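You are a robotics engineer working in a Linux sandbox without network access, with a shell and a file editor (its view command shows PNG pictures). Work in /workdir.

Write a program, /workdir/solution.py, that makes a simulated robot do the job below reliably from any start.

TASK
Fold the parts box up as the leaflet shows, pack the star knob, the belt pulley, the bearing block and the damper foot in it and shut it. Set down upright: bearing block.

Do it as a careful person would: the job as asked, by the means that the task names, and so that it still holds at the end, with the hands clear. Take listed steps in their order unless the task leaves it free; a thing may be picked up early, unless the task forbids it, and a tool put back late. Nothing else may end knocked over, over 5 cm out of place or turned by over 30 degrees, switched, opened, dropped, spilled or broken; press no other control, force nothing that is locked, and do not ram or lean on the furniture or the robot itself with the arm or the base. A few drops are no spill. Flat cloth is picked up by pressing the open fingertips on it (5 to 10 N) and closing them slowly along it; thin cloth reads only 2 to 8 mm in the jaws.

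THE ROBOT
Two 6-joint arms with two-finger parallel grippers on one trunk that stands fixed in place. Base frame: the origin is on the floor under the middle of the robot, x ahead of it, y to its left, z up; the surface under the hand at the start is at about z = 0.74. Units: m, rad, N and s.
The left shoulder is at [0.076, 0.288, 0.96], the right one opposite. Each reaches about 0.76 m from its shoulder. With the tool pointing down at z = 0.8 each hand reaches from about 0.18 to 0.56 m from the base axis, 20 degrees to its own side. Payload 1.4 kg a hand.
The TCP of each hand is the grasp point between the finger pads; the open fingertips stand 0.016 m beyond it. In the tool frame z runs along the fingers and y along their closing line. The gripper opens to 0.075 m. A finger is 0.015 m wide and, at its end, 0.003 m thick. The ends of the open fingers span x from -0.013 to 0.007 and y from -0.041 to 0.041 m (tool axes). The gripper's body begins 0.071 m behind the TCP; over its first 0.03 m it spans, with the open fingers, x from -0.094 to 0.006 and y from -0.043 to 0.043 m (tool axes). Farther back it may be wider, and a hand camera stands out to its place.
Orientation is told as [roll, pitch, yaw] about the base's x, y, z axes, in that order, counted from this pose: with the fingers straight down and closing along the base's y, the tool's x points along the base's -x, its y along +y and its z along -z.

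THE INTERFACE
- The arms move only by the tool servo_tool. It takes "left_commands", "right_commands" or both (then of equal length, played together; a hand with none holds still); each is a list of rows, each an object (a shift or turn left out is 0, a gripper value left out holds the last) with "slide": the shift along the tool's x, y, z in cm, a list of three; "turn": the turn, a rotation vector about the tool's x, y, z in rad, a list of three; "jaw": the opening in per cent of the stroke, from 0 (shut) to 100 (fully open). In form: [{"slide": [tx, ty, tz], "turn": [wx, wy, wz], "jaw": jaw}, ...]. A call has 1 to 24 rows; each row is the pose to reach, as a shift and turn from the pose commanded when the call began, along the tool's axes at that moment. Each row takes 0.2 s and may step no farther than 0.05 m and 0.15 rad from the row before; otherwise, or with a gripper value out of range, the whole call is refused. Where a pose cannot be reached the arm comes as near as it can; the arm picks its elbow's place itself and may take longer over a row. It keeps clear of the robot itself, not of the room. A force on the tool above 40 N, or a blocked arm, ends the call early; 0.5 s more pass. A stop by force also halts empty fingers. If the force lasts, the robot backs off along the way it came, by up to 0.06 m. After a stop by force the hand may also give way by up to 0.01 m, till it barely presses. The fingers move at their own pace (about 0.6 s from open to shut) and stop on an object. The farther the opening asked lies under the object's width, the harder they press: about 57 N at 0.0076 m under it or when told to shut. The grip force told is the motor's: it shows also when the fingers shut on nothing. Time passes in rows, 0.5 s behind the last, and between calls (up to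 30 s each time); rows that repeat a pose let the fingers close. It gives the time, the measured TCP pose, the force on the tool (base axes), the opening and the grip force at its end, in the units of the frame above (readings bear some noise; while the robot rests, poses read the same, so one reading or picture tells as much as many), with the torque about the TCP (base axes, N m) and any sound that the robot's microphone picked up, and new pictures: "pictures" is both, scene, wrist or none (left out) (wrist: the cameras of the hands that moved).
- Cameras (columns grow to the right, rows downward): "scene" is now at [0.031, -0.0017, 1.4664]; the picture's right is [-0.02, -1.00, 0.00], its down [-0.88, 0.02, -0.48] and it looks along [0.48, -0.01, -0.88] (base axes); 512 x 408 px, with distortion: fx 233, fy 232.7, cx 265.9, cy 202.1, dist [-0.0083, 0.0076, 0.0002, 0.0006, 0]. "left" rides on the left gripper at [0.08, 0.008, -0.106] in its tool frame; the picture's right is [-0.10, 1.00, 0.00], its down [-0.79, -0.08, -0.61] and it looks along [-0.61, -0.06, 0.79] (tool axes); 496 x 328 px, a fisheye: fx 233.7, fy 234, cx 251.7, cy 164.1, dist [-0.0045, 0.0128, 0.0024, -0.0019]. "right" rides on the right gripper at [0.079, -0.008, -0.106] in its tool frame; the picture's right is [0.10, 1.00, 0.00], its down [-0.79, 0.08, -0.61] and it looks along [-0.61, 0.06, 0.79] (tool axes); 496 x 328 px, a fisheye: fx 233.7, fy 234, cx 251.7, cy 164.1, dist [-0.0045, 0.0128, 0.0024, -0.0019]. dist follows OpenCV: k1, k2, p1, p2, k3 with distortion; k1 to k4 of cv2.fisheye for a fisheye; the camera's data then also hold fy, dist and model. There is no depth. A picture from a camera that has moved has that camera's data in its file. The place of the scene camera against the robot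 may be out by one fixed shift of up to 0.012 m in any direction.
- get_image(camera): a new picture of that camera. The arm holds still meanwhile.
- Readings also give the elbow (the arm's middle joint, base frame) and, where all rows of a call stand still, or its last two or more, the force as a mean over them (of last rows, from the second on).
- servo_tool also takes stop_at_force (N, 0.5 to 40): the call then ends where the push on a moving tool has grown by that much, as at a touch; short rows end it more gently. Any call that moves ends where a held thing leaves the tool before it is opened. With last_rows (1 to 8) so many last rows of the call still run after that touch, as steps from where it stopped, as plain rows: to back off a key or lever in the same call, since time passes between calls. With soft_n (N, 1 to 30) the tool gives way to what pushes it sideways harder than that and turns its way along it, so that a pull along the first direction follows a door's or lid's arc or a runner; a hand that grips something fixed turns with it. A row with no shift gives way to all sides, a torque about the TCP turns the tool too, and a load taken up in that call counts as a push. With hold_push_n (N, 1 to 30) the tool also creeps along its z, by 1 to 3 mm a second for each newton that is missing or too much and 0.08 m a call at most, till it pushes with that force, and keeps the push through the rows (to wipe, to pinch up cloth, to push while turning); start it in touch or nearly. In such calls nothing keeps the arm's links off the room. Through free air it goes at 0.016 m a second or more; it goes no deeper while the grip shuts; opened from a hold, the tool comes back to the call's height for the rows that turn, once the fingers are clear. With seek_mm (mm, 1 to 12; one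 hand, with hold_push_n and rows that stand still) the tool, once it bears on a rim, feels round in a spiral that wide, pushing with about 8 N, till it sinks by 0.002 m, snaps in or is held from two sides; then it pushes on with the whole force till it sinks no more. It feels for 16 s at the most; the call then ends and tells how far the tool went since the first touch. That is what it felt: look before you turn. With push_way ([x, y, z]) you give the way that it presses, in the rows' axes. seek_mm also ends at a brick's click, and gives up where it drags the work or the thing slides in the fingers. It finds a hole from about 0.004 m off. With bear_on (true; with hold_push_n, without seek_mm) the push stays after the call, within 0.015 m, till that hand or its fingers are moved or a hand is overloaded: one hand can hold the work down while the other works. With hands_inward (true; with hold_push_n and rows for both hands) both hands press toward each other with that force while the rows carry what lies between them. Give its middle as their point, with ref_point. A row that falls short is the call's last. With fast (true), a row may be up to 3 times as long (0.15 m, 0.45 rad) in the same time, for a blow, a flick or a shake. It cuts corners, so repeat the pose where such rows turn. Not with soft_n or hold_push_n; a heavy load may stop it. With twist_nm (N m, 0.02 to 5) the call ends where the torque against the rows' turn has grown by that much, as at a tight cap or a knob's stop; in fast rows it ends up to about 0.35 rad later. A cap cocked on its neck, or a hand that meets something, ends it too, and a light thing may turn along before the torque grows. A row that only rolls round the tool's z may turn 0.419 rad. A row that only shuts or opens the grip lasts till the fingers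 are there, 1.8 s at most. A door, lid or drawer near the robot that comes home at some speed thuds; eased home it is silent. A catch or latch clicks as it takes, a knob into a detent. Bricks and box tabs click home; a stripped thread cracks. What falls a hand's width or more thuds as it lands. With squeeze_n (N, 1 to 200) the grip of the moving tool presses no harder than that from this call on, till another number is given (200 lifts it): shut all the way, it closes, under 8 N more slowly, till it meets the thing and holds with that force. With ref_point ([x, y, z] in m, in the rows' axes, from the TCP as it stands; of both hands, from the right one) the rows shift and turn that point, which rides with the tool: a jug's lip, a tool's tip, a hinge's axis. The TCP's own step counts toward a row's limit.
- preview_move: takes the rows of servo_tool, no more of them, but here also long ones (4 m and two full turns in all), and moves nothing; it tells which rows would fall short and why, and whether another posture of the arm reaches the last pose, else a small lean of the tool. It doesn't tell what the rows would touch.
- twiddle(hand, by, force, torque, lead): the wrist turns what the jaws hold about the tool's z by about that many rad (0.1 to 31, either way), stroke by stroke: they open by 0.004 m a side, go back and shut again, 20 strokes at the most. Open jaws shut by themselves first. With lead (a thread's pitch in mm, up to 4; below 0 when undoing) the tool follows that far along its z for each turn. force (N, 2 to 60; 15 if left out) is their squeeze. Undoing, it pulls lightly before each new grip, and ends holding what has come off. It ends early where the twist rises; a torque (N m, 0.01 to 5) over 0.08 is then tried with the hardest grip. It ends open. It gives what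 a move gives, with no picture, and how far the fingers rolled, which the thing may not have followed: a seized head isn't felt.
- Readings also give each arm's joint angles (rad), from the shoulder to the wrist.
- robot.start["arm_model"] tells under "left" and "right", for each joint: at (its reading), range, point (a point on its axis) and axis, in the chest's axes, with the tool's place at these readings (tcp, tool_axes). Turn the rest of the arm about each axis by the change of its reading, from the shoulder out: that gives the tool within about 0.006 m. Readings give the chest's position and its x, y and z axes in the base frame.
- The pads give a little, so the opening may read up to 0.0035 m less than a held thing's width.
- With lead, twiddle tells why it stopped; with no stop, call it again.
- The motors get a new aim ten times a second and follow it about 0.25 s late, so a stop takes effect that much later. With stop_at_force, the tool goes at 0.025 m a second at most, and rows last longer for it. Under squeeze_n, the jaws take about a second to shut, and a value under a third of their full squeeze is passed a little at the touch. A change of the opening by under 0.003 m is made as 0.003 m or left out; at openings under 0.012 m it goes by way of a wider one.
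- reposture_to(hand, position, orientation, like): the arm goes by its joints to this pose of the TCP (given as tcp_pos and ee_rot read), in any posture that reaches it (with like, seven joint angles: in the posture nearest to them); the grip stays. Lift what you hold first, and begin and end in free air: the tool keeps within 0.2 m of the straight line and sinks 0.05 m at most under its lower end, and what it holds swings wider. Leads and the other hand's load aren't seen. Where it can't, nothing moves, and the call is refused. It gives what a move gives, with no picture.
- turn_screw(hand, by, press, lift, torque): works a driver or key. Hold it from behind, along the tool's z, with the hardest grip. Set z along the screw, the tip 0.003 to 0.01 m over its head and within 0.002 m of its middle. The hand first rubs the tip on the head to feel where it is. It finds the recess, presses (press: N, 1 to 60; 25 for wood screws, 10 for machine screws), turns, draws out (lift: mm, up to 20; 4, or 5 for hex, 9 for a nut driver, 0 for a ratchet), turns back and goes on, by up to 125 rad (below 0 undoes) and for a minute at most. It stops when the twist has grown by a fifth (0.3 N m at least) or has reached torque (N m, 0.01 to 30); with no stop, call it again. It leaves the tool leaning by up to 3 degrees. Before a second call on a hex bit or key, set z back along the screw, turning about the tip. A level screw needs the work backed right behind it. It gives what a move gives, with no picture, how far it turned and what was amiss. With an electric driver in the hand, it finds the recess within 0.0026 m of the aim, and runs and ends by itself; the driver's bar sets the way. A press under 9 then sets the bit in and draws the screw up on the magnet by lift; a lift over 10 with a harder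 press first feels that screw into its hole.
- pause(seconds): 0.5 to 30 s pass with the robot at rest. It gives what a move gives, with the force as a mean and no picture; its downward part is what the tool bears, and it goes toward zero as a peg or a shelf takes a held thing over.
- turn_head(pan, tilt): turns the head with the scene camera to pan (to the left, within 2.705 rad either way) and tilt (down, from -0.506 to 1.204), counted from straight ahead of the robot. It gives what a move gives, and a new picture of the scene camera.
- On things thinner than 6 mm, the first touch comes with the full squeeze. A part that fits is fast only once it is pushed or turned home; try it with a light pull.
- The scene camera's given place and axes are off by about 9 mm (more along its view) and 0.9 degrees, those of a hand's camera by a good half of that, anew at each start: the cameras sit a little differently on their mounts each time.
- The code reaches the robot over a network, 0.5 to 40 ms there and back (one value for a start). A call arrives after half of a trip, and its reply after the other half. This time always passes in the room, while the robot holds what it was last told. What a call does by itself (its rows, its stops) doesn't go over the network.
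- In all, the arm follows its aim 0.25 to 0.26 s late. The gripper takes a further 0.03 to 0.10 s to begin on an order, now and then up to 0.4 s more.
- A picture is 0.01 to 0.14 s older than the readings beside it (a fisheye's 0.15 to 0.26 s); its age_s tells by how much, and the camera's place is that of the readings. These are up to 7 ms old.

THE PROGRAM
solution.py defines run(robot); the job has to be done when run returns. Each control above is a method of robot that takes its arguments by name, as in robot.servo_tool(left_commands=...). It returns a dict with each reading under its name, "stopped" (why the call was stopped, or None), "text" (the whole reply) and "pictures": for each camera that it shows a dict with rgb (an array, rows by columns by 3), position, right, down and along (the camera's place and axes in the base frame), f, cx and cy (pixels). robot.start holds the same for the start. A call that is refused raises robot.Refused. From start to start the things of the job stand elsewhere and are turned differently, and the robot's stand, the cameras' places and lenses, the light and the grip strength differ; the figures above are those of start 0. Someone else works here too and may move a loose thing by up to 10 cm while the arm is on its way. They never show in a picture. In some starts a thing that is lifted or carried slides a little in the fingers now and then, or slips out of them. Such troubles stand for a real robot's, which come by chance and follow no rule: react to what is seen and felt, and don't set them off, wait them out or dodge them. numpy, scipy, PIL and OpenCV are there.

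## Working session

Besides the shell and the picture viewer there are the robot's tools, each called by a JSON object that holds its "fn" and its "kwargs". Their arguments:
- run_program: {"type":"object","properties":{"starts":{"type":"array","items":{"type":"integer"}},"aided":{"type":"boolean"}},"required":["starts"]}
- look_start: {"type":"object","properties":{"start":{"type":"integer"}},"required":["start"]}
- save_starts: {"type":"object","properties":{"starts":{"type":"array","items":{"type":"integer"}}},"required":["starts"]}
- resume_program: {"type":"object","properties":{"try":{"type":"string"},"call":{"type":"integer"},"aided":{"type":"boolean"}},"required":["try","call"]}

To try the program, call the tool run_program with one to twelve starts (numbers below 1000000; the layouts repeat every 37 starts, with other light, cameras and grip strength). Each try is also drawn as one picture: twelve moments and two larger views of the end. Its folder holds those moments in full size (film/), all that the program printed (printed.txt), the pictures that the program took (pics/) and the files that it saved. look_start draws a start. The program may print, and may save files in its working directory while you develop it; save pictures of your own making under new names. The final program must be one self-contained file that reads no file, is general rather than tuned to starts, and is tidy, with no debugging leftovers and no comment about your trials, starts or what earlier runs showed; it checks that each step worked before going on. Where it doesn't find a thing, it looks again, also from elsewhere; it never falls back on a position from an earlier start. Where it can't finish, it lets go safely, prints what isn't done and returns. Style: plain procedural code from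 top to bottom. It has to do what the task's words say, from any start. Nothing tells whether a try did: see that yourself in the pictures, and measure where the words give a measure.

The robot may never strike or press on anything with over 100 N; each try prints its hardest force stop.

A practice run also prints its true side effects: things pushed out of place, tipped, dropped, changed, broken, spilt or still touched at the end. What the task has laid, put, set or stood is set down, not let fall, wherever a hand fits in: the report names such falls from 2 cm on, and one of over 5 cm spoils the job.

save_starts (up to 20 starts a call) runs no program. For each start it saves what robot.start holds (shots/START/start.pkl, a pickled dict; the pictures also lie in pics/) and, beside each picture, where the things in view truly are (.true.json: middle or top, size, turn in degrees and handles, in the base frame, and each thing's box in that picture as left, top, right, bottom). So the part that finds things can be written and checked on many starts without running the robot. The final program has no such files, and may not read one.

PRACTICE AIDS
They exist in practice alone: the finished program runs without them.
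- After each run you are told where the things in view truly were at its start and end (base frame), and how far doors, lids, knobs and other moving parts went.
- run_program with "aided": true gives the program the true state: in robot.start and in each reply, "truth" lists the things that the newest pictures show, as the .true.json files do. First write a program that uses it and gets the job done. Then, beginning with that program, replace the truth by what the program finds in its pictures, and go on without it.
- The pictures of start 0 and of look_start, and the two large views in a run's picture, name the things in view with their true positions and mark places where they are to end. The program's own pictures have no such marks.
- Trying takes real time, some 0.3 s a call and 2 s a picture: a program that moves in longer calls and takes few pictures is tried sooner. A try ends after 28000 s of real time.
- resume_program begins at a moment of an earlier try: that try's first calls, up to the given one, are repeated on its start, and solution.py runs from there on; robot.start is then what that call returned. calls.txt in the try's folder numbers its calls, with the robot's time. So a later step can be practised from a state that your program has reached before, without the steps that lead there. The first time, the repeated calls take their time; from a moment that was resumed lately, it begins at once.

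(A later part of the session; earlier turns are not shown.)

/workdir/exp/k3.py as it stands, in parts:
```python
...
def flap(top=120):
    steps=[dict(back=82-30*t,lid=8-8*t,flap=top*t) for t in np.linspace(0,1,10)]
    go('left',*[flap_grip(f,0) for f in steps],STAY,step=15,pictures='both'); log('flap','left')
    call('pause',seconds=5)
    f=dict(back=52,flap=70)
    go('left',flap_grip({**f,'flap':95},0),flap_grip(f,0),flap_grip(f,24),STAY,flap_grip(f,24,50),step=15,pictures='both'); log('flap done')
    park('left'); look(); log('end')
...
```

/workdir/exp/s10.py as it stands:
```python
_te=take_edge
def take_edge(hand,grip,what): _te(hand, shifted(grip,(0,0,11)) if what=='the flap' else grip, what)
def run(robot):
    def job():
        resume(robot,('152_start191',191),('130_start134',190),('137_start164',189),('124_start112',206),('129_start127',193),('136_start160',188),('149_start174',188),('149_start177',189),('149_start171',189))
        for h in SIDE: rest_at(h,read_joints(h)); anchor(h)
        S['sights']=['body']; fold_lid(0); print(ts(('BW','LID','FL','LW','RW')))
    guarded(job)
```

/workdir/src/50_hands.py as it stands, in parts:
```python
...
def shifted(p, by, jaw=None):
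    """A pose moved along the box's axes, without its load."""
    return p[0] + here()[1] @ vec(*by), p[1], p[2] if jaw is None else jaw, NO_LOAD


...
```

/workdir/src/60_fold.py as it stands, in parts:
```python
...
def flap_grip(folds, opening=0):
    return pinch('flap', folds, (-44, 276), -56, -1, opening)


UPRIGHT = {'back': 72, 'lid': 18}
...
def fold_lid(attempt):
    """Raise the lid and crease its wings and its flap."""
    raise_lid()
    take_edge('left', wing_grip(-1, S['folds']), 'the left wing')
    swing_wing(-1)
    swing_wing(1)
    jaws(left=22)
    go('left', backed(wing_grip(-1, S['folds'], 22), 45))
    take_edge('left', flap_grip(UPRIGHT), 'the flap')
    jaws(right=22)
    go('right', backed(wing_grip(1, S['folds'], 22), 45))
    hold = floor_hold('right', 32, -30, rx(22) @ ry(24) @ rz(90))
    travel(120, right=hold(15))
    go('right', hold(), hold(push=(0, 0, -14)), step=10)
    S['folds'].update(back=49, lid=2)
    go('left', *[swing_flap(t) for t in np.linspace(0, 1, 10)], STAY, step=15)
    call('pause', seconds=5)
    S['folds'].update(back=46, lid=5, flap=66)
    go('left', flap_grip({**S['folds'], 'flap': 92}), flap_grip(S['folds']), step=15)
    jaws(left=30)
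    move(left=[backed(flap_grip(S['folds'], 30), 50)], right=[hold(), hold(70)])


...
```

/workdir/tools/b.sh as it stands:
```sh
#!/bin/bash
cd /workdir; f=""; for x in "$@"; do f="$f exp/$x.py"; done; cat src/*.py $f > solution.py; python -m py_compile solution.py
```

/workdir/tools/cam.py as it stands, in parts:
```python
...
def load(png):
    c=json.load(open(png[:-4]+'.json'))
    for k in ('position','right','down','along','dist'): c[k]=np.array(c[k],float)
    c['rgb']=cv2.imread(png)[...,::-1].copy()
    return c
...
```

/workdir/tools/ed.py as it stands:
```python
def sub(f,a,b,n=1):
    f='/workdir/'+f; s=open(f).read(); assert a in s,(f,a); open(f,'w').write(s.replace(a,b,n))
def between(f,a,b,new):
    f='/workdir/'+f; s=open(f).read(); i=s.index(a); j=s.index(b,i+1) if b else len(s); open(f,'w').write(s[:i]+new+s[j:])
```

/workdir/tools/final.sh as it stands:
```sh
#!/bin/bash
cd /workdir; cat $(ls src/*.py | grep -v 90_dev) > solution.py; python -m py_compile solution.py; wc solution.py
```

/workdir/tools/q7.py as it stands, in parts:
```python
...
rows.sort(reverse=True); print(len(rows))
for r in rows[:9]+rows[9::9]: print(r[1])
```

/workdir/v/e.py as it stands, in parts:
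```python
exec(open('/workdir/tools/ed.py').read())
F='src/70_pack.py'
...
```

```bash
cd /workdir
python - <<'EOF'
exec(open('/workdir/tools/ed.py').read())
sub('src/60_fold.py','''    """Raise the lid and crease its wings and its flap."""''','''    """Raise the lid and crease its wings and its flap; fingers that reach down to the flap's root would buckle the lid."""''')
sub('src/60_fold.py',"take_edge('left', flap_grip(UPRIGHT), 'the flap')","take_edge('left', shifted(flap_grip(UPRIGHT), (0, 0, 6)), 'the flap')")
EOF
sed -i '1,2d' exp/s10.py; cat exp/s10.py; tools/b.sh r0 r1 s10; sed -i 's/for r in rows\[:9\]+rows\[9::9\]/for r in (rows if len(sys.argv)>2 else rows[:9]+rows[9::9])/' tools/q7.py; python tools/q7.py 122 all | grep -E "grip \S+ t[01] " ; python tools/q7.py 122 all | grep -oE "grip \S+ t[0-9]+" | awk '{print $3}' | sort | uniq -c
```

```text
def run(robot):
    def job():
        resume(robot,('152_start191',191),('130_start134',190),('137_start164',189),('124_start112',206),('129_start127',193),('136_start160',188),('149_start174',188),('149_start177',189),('149_start171',189))
        for h in SIDE: rest_at(h,read_joints(h)); anchor(h)
        S['sights']=['body']; fold_lid(0); print(ts(('BW','LID','FL','LW','RW')))
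    guarded(job)
137/170(22) grip d0,4,1 t1 BW75 LID15 | hold d-2,-7,1 t0 LID10 | swing d-2,-6,0 t0 e-1,2,0 F-1,-2,1 BW44 LID7 FL113 | end LID4 FL65
129/126(15) grip d1,2,1 t1 BW78 LID13 | hold d-1,-8,1 t1 LID11 | swing d-1,-6,-0 t0 e-2,0,2 F1,-3,-1 BW76 LID6 FL112 | end LID3 FL64
136/153(5) grip d-1,6,1 t1 BW79 LID10 | hold d-3,-7,1 t1 LID8 | swing d-3,-4,0 t0 e-2,3,2 F1,-2,-0 BW76 LID5 FL114 | end LID1 FL64
149/172(24) grip d3,6,-1 t1 BW80 LID10 | hold d1,-6,1 t0 LID8 | swing d2,-3,-1 t0 e3,1,1 F-1,-1,1 BW76 LID4 FL112 | end LID1 FL65
129/125(14) grip d0,6,1 t1 BW79 LID11 | hold d-1,-8,1 t2 LID8 | swing d0,-6,-0 t0 e0,2,2 F-1,-2,2 BW76 LID4 FL113 | end LID1 FL64
      5 t1
     42 t2
     25 t3
      3 t4
      1 t7
```

```bash
cd /workdir && for r in 137_start170 149_start172; do echo $r; grep -n "raise_lid:2 " runs/$r/trace.txt | cut -c1-60; python - <<EOF
import pickle
print([(r['tag'],r['calls']) for r in pickle.load(open('runs/$r/rec.pkl','rb')) if 'state' in r and r['tag'] in('left back ear','right back ear')])
EOF
done
```

```text
137_start170
219:223 travel<raise_lid:2 R[400,-34,174] e-1,1,1 F0,2,1 g75
[('left back ear', 207), ('right back ear', 222)]
149_start172
189:193 travel<raise_lid:2 R[357,-32,174] e1,-3,1 F-1,2,1 g7
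[('left back ear', 177), ('right back ear', 192)]
```

```bash
cd /workdir && sed -i "s/('149_start171',189))/('149_start171',189),('137_start170',222),('149_start172',192))/" exp/s10.py && tools/b.sh r0 r1 s10
```

```text
(no output)
```

{"fn": "resume_program", "kwargs": {"try": "130_start134", "call": 190, "aided": true}}

```text
start 134: the program ran to its end; ended at 592 s after 45 calls; force stops 0; side effects: none; picture: runs/156_start134/film.png
truly, at the start (base frame, m): parts box middle [0.45, 0.038, 0.741], turned -91.0 degrees; star knob middle [0.421, -0.173, 0.756], turned -82.0 degrees; parts box inside top [0.452, 0.038, 0.743], turned -91.0 degrees; belt pulley middle [0.431, -0.244, 0.755], turned -82.0 degrees; bearing block middle [0.518, -0.159, 0.758], turned 8.0 degrees; damper foot middle [0.528, -0.23, 0.756], turned -82.0 degrees; parts box inner wall middle [0.308, 0.04, 0.741], turned to 0.0 degrees (shut 90.0, open 0.0); parts box right front ear middle [0.353, -0.069, 0.741], turned to -0.0 degrees (shut 90.0, open 0.0); order tray middle [0.476, -0.202, 0.747], turned -82.0 degrees; parts box wall top middle [0.332, 0.039, 0.741], turned to -0.0 degrees (shut 90.0, open 0.0); parts box front wall middle [0.357, 0.039, 0.741], turned to -0.0 degrees (shut 90.0, open 0.0); parts box right side middle [0.449, -0.07, 0.741], turned to 0.0 degrees (shut 90.0, open 0.0); parts box left front ear middle [0.356, 0.147, 0.741], turned to -0.0 degrees (shut 90.0, open 0.0); parts box left side middle [0.452, 0.146, 0.741], turned to 0.0 degrees (shut 90.0, open 0.0); parts box right back ear middle [0.541, -0.071, 0.741], turned to 0.0 degrees (shut 90.0, open 0.0); blue t-shirt middle [0.488, -0.449, 0.777], its own corners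 (two of the hem, then the upper outer ends) [[0.464, -0.478, 0.745], [0.475, -0.419, 0.745], [0.458, -0.36, 0.745], [0.534, -0.495, 0.745]], the middle of its top edge [0.502, -0.422, 0.804], 19% lying open
truly, at the end (base frame, m): parts box middle [0.344, 0.066, 0.741], turned -80.0 degrees; star knob middle [0.421, -0.173, 0.756], turned -82.0 degrees; parts box inside top [0.346, 0.066, 0.743], turned -80.0 degrees; belt pulley middle [0.431, -0.244, 0.755], turned -82.0 degrees; bearing block middle [0.518, -0.159, 0.758], turned 8.0 degrees; damper foot middle [0.528, -0.23, 0.756], turned -82.0 degrees; parts box wall top middle [0.277, 0.054, 0.785], turned to 90.7 degrees (shut 90.0, open 0.0); parts box right side middle [0.359, -0.019, 0.763], turned to 90.2 degrees (shut 90.0, open 0.0); parts box inner wall middle [0.281, 0.055, 0.763], turned to 88.4 degrees (shut 90.0, open 0.0); parts box front wall middle [0.274, 0.053, 0.763], turned to 89.3 degrees (shut 90.0, open 0.0); parts box lid flap middle [0.542, 0.101, 0.872], turned to 64.5 degrees (shut 90.0, open 0.0); parts box right back ear middle [0.424, 0.017, 0.763], turned to 85.6 degrees (shut 90.0, open 0.0); parts box left lid wing middle [0.474, 0.18, 0.824], turned to 63.2 degrees (shut 90.0, open 0.0); parts box back wall middle [0.432, 0.082, 0.755], turned to 37.4 degrees (shut 90.0, open 0.0); parts box left side middle [0.329, 0.151, 0.763], turned to 91.4 degrees (shut 90.0, open 0.0); parts box lid middle [0.498, 0.094, 0.812], turned to 4.0 degrees (shut 90.0, open 0.0)
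truly, parts that move: parts box inner wall turns from 90 (shut) to 0 (open) degrees: 0 at the start, 0 to 108.3 on the way, 88.4 at the end; parts box right front ear turns from 90 (shut) to 0 (open) degrees: -0 at the start, -30.7 to 146.2 on the way, 89.5 at the end; parts box wall top turns from 90 (shut) to 0 (open) degrees: -0 at the start, -0 to 98.1 on the way, 90.7 at the end; parts box front wall turns from 90 (shut) to 0 (open) degrees: -0 at the start, -0 to 90.7 on the way, 89.3 at the end; parts box right side turns from 90 (shut) to 0 (open) degrees: 0 at the start, 0 to 147.2 on the way, 90.2 at the end; parts box left front ear turns from 90 (shut) to 0 (open) degrees: -0 at the start, -28.5 to 143.3 on the way, 89.6 at the end; parts box left side turns from 90 (shut) to 0 (open) degrees: 0 at the start, 0 to 146.8 on the way, 91.4 at the end; parts box right back ear turns from 90 (shut) to 0 (open) degrees: 0 at the start, -30.7 to 145.2 on the way, 85.6 at the end
[344 66 -80] BW37 FL64 LW63
```

{"fn": "resume_program", "kwargs": {"try": "137_start164", "call": 189, "aided": true}}

```text
start 164: the program ran to its end; ended at 583 s after 45 calls; force stops 0; side effects: none; picture: runs/157_start164/film.png
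truly, at the start (base frame, m): parts box middle [0.382, 0.118, 0.741], turned -110.0 degrees; star knob middle [0.29, -0.195, 0.756], turned 65.0 degrees; parts box inside top [0.383, 0.117, 0.743], turned -110.0 degrees; belt pulley middle [0.32, -0.129, 0.755], turned 65.0 degrees; bearing block middle [0.201, -0.154, 0.758], turned 155.0 degrees; damper foot middle [0.231, -0.088, 0.756], turned 65.0 degrees; parts box right side middle [0.345, 0.016, 0.741], turned to 0.0 degrees (shut 90.0, open 0.0); parts box right front ear middle [0.255, 0.048, 0.741], turned to -0.0 degrees (shut 90.0, open 0.0); parts box front wall middle [0.294, 0.149, 0.741], turned to -0.0 degrees (shut 90.0, open 0.0); parts box wall top middle [0.27, 0.158, 0.741], turned to -0.0 degrees (shut 90.0, open 0.0); order tray middle [0.26, -0.141, 0.747], turned 65.0 degrees; parts box inner wall middle [0.247, 0.166, 0.741], turned to 0.0 degrees (shut 90.0, open 0.0); blue t-shirt middle [0.338, -0.399, 0.777], its own corners (two of the hem, then the upper outer ends) [[0.314, -0.428, 0.745], [0.325, -0.369, 0.745], [0.308, -0.31, 0.745], [0.384, -0.445, 0.745]], the middle of its top edge [0.352, -0.372, 0.804], 19% lying open; parts box right back ear middle [0.432, -0.015, 0.741], turned to 0.0 degrees (shut 90.0, open 0.0); parts box back wall middle [0.469, 0.086, 0.741], turned to -0.0 degrees (shut 90.0, open 0.0); shirt basket middle [0.33, -0.39, 0.77], turned -90.0 degrees
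truly, at the end (base frame, m): parts box middle [0.362, 0.08, 0.741], turned -77.0 degrees; star knob middle [0.29, -0.195, 0.756], turned 65.0 degrees; parts box inside top [0.363, 0.08, 0.743], turned -77.0 degrees; belt pulley middle [0.32, -0.129, 0.755], turned 65.0 degrees; bearing block middle [0.201, -0.154, 0.758], turned 155.0 degrees; damper foot middle [0.231, -0.088, 0.756], turned 65.0 degrees; parts box wall top middle [0.295, 0.065, 0.784], turned to 90.7 degrees (shut 90.0, open 0.0); parts box right side middle [0.381, -0.005, 0.763], turned to 89.7 degrees (shut 90.0, open 0.0); parts box inner wall middle [0.299, 0.065, 0.763], turned to 88.4 degrees (shut 90.0, open 0.0); parts box front wall middle [0.292, 0.064, 0.763], turned to 89.3 degrees (shut 90.0, open 0.0); parts box lid flap middle [0.558, 0.124, 0.872], turned to 64.5 degrees (shut 90.0, open 0.0); parts box left lid wing middle [0.487, 0.2, 0.825], turned to 61.0 degrees (shut 90.0, open 0.0); parts box right back ear middle [0.444, 0.034, 0.763], turned to 85.4 degrees (shut 90.0, open 0.0); parts box back wall middle [0.448, 0.099, 0.755], turned to 40.0 degrees (shut 90.0, open 0.0); parts box lid middle [0.513, 0.114, 0.813], turned to 0.5 degrees (shut 90.0, open 0.0); parts box left side middle [0.343, 0.163, 0.763], turned to 91.7 degrees (shut 90.0, open 0.0)
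truly, parts that move: parts box right side turns from 90 (shut) to 0 (open) degrees: 0 at the start, 0 to 147.4 on the way, 89.7 at the end; parts box right front ear turns from 90 (shut) to 0 (open) degrees: -0 at the start, -31.3 to 149.4 on the way, 89.5 at the end; parts box front wall turns from 90 (shut) to 0 (open) degrees: -0 at the start, -0 to 90.6 on the way, 89.3 at the end; parts box wall top turns from 90 (shut) to 0 (open) degrees: -0 at the start, -0 to 97.6 on the way, 90.7 at the end; parts box inner wall turns from 90 (shut) to 0 (open) degrees: 0 at the start, 0 to 108.5 on the way, 88.4 at the end; parts box right back ear turns from 90 (shut) to 0 (open) degrees: 0 at the start, -31.2 to 144.5 on the way, 85.4 at the end; parts box back wall turns from 90 (shut) to 0 (open) degrees: -0 at the start, -0.9 to 80.4 on the way, 40 at the end; parts box left front ear turns from 90 (shut) to 0 (open) degrees: -0 at the start, -29.3 to 148.5 on the way, 89.6 at the end
[362 80 -77] BW40 FL64 LW61
```

{"fn": "resume_program", "kwargs": {"try": "137_start170", "call": 222, "aided": true}}

```text
start 170: the program ran to its end; ended at 679 s after 45 calls; force stops 0; side effects: none; picture: runs/158_start170/film.png
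truly, at the start (base frame, m): parts box middle [0.263, 0.244, 0.741], turned -93.0 degrees; star knob middle [0.23, 0.017, 0.756], turned -92.0 degrees; parts box inside top [0.265, 0.244, 0.743], turned -93.0 degrees; belt pulley middle [0.228, -0.055, 0.755], turned -92.0 degrees; bearing block middle [0.328, 0.014, 0.758], turned -2.0 degrees; damper foot middle [0.326, -0.058, 0.756], turned -92.0 degrees; blue t-shirt middle [0.338, -0.299, 0.777], its own corners (two of the hem, then the upper outer ends) [[0.314, -0.328, 0.745], [0.325, -0.269, 0.745], [0.308, -0.21, 0.745], [0.384, -0.345, 0.745]], the middle of its top edge [0.352, -0.272, 0.804], 19% lying open; shirt basket middle [0.33, -0.29, 0.77], turned -90.0 degrees; parts box back wall middle [0.356, 0.238, 0.741], turned to -0.0 degrees (shut 90.0, open 0.0); parts box left side middle [0.27, 0.352, 0.741], turned to 0.0 degrees (shut 90.0, open 0.0); parts box left back ear middle [0.362, 0.346, 0.741], turned to 0.0 degrees (shut 90.0, open 0.0); parts box front wall middle [0.17, 0.249, 0.741], turned to -0.0 degrees (shut 90.0, open 0.0); parts box right side middle [0.257, 0.136, 0.741], turned to 0.0 degrees (shut 90.0, open 0.0); parts box right back ear middle [0.349, 0.13, 0.741], turned to 0.0 degrees (shut 90.0, open 0.0); parts box left front ear middle [0.174, 0.357, 0.741], turned to -0.0 degrees (shut 90.0, open 0.0); parts box lid middle [0.444, 0.233, 0.741], turned to -0.0 degrees (shut 90.0, open 0.0)
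truly, at the end (base frame, m): parts box middle [0.358, 0.179, 0.741], turned -73.0 degrees; star knob middle [0.23, 0.017, 0.756], turned -92.0 degrees; parts box inside top [0.36, 0.179, 0.743], turned -73.0 degrees; belt pulley middle [0.228, -0.055, 0.755], turned -92.0 degrees; bearing block middle [0.328, 0.014, 0.758], turned -2.0 degrees; damper foot middle [0.326, -0.058, 0.756], turned -92.0 degrees; parts box wall top middle [0.293, 0.158, 0.784], turned to 91.4 degrees (shut 90.0, open 0.0); parts box right side middle [0.384, 0.096, 0.763], turned to 90.1 degrees (shut 90.0, open 0.0); parts box inner wall middle [0.296, 0.16, 0.763], turned to 87.6 degrees (shut 90.0, open 0.0); parts box front wall middle [0.29, 0.157, 0.763], turned to 89.3 degrees (shut 90.0, open 0.0); parts box lid flap middle [0.551, 0.238, 0.871], turned to 65.8 degrees (shut 90.0, open 0.0); parts box left lid wing middle [0.475, 0.309, 0.824], turned to 59.5 degrees (shut 90.0, open 0.0); parts box right back ear middle [0.443, 0.14, 0.763], turned to 87.0 degrees (shut 90.0, open 0.0); parts box back wall middle [0.443, 0.205, 0.755], turned to 38.2 degrees (shut 90.0, open 0.0); parts box left side middle [0.333, 0.261, 0.763], turned to 91.6 degrees (shut 90.0, open 0.0); parts box lid middle [0.508, 0.225, 0.811], turned to 2.1 degrees (shut 90.0, open 0.0)
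truly, parts that move: parts box back wall turns from 90 (shut) to 0 (open) degrees: -0 at the start, -0.9 to 78.1 on the way, 38.2 at the end; parts box left side turns from 90 (shut) to 0 (open) degrees: 0 at the start, 0 to 146.7 on the way, 91.6 at the end; parts box left back ear turns from 90 (shut) to 0 (open) degrees: 0 at the start, -28.1 to 152.4 on the way, 89.4 at the end; parts box front wall turns from 90 (shut) to 0 (open) degrees: -0 at the start, -0 to 90.9 on the way, 89.3 at the end; parts box right side turns from 90 (shut) to 0 (open) degrees: 0 at the start, 0 to 144.4 on the way, 90.1 at the end; parts box right back ear turns from 90 (shut) to 0 (open) degrees: 0 at the start, -23.3 to 148.2 on the way, 87 at the end; parts box left front ear turns from 90 (shut) to 0 (open) degrees: -0 at the start, -28.2 to 142.1 on the way, 89.6 at the end; parts box lid turns from 90 (shut) to 0 (open) degrees: -0 at the start, -0.1 to 14.1 on the way, 2.1 at the end
[358 179 -73] BW38 FL66 LW60
```

```bash
cd /workdir; for r in 156_start134 157_start164 158_start170; do echo == $r; grep -E "jaws<take_edge|fold_lid:(13|15|20)" runs/$r/trace.txt | tail -4 | sed 's/  */ /g' | cut -c1-150; cat runs/$r/printed.txt; done
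```

```text
== 156_start134
226 jaws<take_edge:5 L[-35,85,197] e-2,-1,-2 F-1,-2,-0 g2 box d-2,3,-0 t3 
230 fold_lid:13 R[32,-24,5] e0,-2,-1 F4,-3,20 g0 BW74 LID10 box d-3,-14,0 t2 
231 fold_lid:15 L[-35,168,141] e0,-2,0 F-2,-2,-1 g2 RBE86 LID7 FL113 box d-1,-11,-1 
235 fold_lid:20 L[-63,159,186] e-2,0,-0 F2,1,0 g30 R[32,-24,72] e-3,-1,2 F0,0,-2 g0 BW37 box d-2,-11,-1 
[344 66 -80] BW37 FL64 LW63
== 157_start164
225 jaws<take_edge:5 L[-35,85,197] e-1,0,-3 F0,1,0 g2 box d1,7,1 t3 
229 fold_lid:13 R[32,-24,5] e0,-3,-1 F5,-3,20 g0 BW77 LID7 box d-1,-9,1 t2 
230 fold_lid:15 L[-35,168,141] e-4,-1,4 F-3,-2,0 g2 RBE86 LID4 FL113 box d-1,-7,-1 
234 fold_lid:20 L[-63,159,186] e-2,0,-1 F1,3,-0 g30 R[32,-24,72] e0,-2,1 F0,0,-2 g0 BW40 box d-1,-6,-1 
[362 80 -77] BW40 FL64 LW61
== 158_start170
258 jaws<take_edge:5 L[-35,85,197] e1,1,-1 F0,0,0 g2 box d1,3,1 t1 
262 fold_lid:13 R[32,-24,5] e0,-1,-2 F1,-2,15 g0 box d-1,-7,1 t1 
263 fold_lid:15 L[-35,168,141] e1,-1,1 F-1,-2,1 g2 RBE87 BW45 LID5 FL114 box d-1,-5,0 
267 fold_lid:20 L[-63,159,186] e1,0,1 F1,1,-1 g30 R[32,-24,72] e-2,-1,1 F0,1,-2 g0 box d-1,-5,-0 
[358 179 -73] BW38 FL66 LW60
```

```bash
cd /workdir && tools/final.sh && cp solution.py old/final_159.py && diff old/final_150.py solution.py; python tools/lint.py | tail -5 | cut -c1-200
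```

```text
  2267  15669 110555 solution.py
1595c1595
<     """Raise the lid and crease its wings and its flap."""
---
>     """Raise the lid and crease its wings and its flap; fingers that reach down to the flap's root would buckle the lid."""
1602c1602
<     take_edge('left', flap_grip(UPRIGHT), 'the flap')
---
>     take_edge('left', shifted(flap_grip(UPRIGHT), (0, 0, 6)), 'the flap')
unused in shut_lid {'attempt'}
S keys once []
long []
words [(256, '"""name: (parent, point on the hinge, way the panel runs from it, outline starting and end'), (2249, 'def run(robot):')]
prints ["print('packing: %s' % trouble)", "print('%s: %s' % (what, trouble))", "print('The box is folded, packed and shut.')", "print('Stopped, as %s. Not done: %s.' % (trouble, ', '.join(name for nam
```

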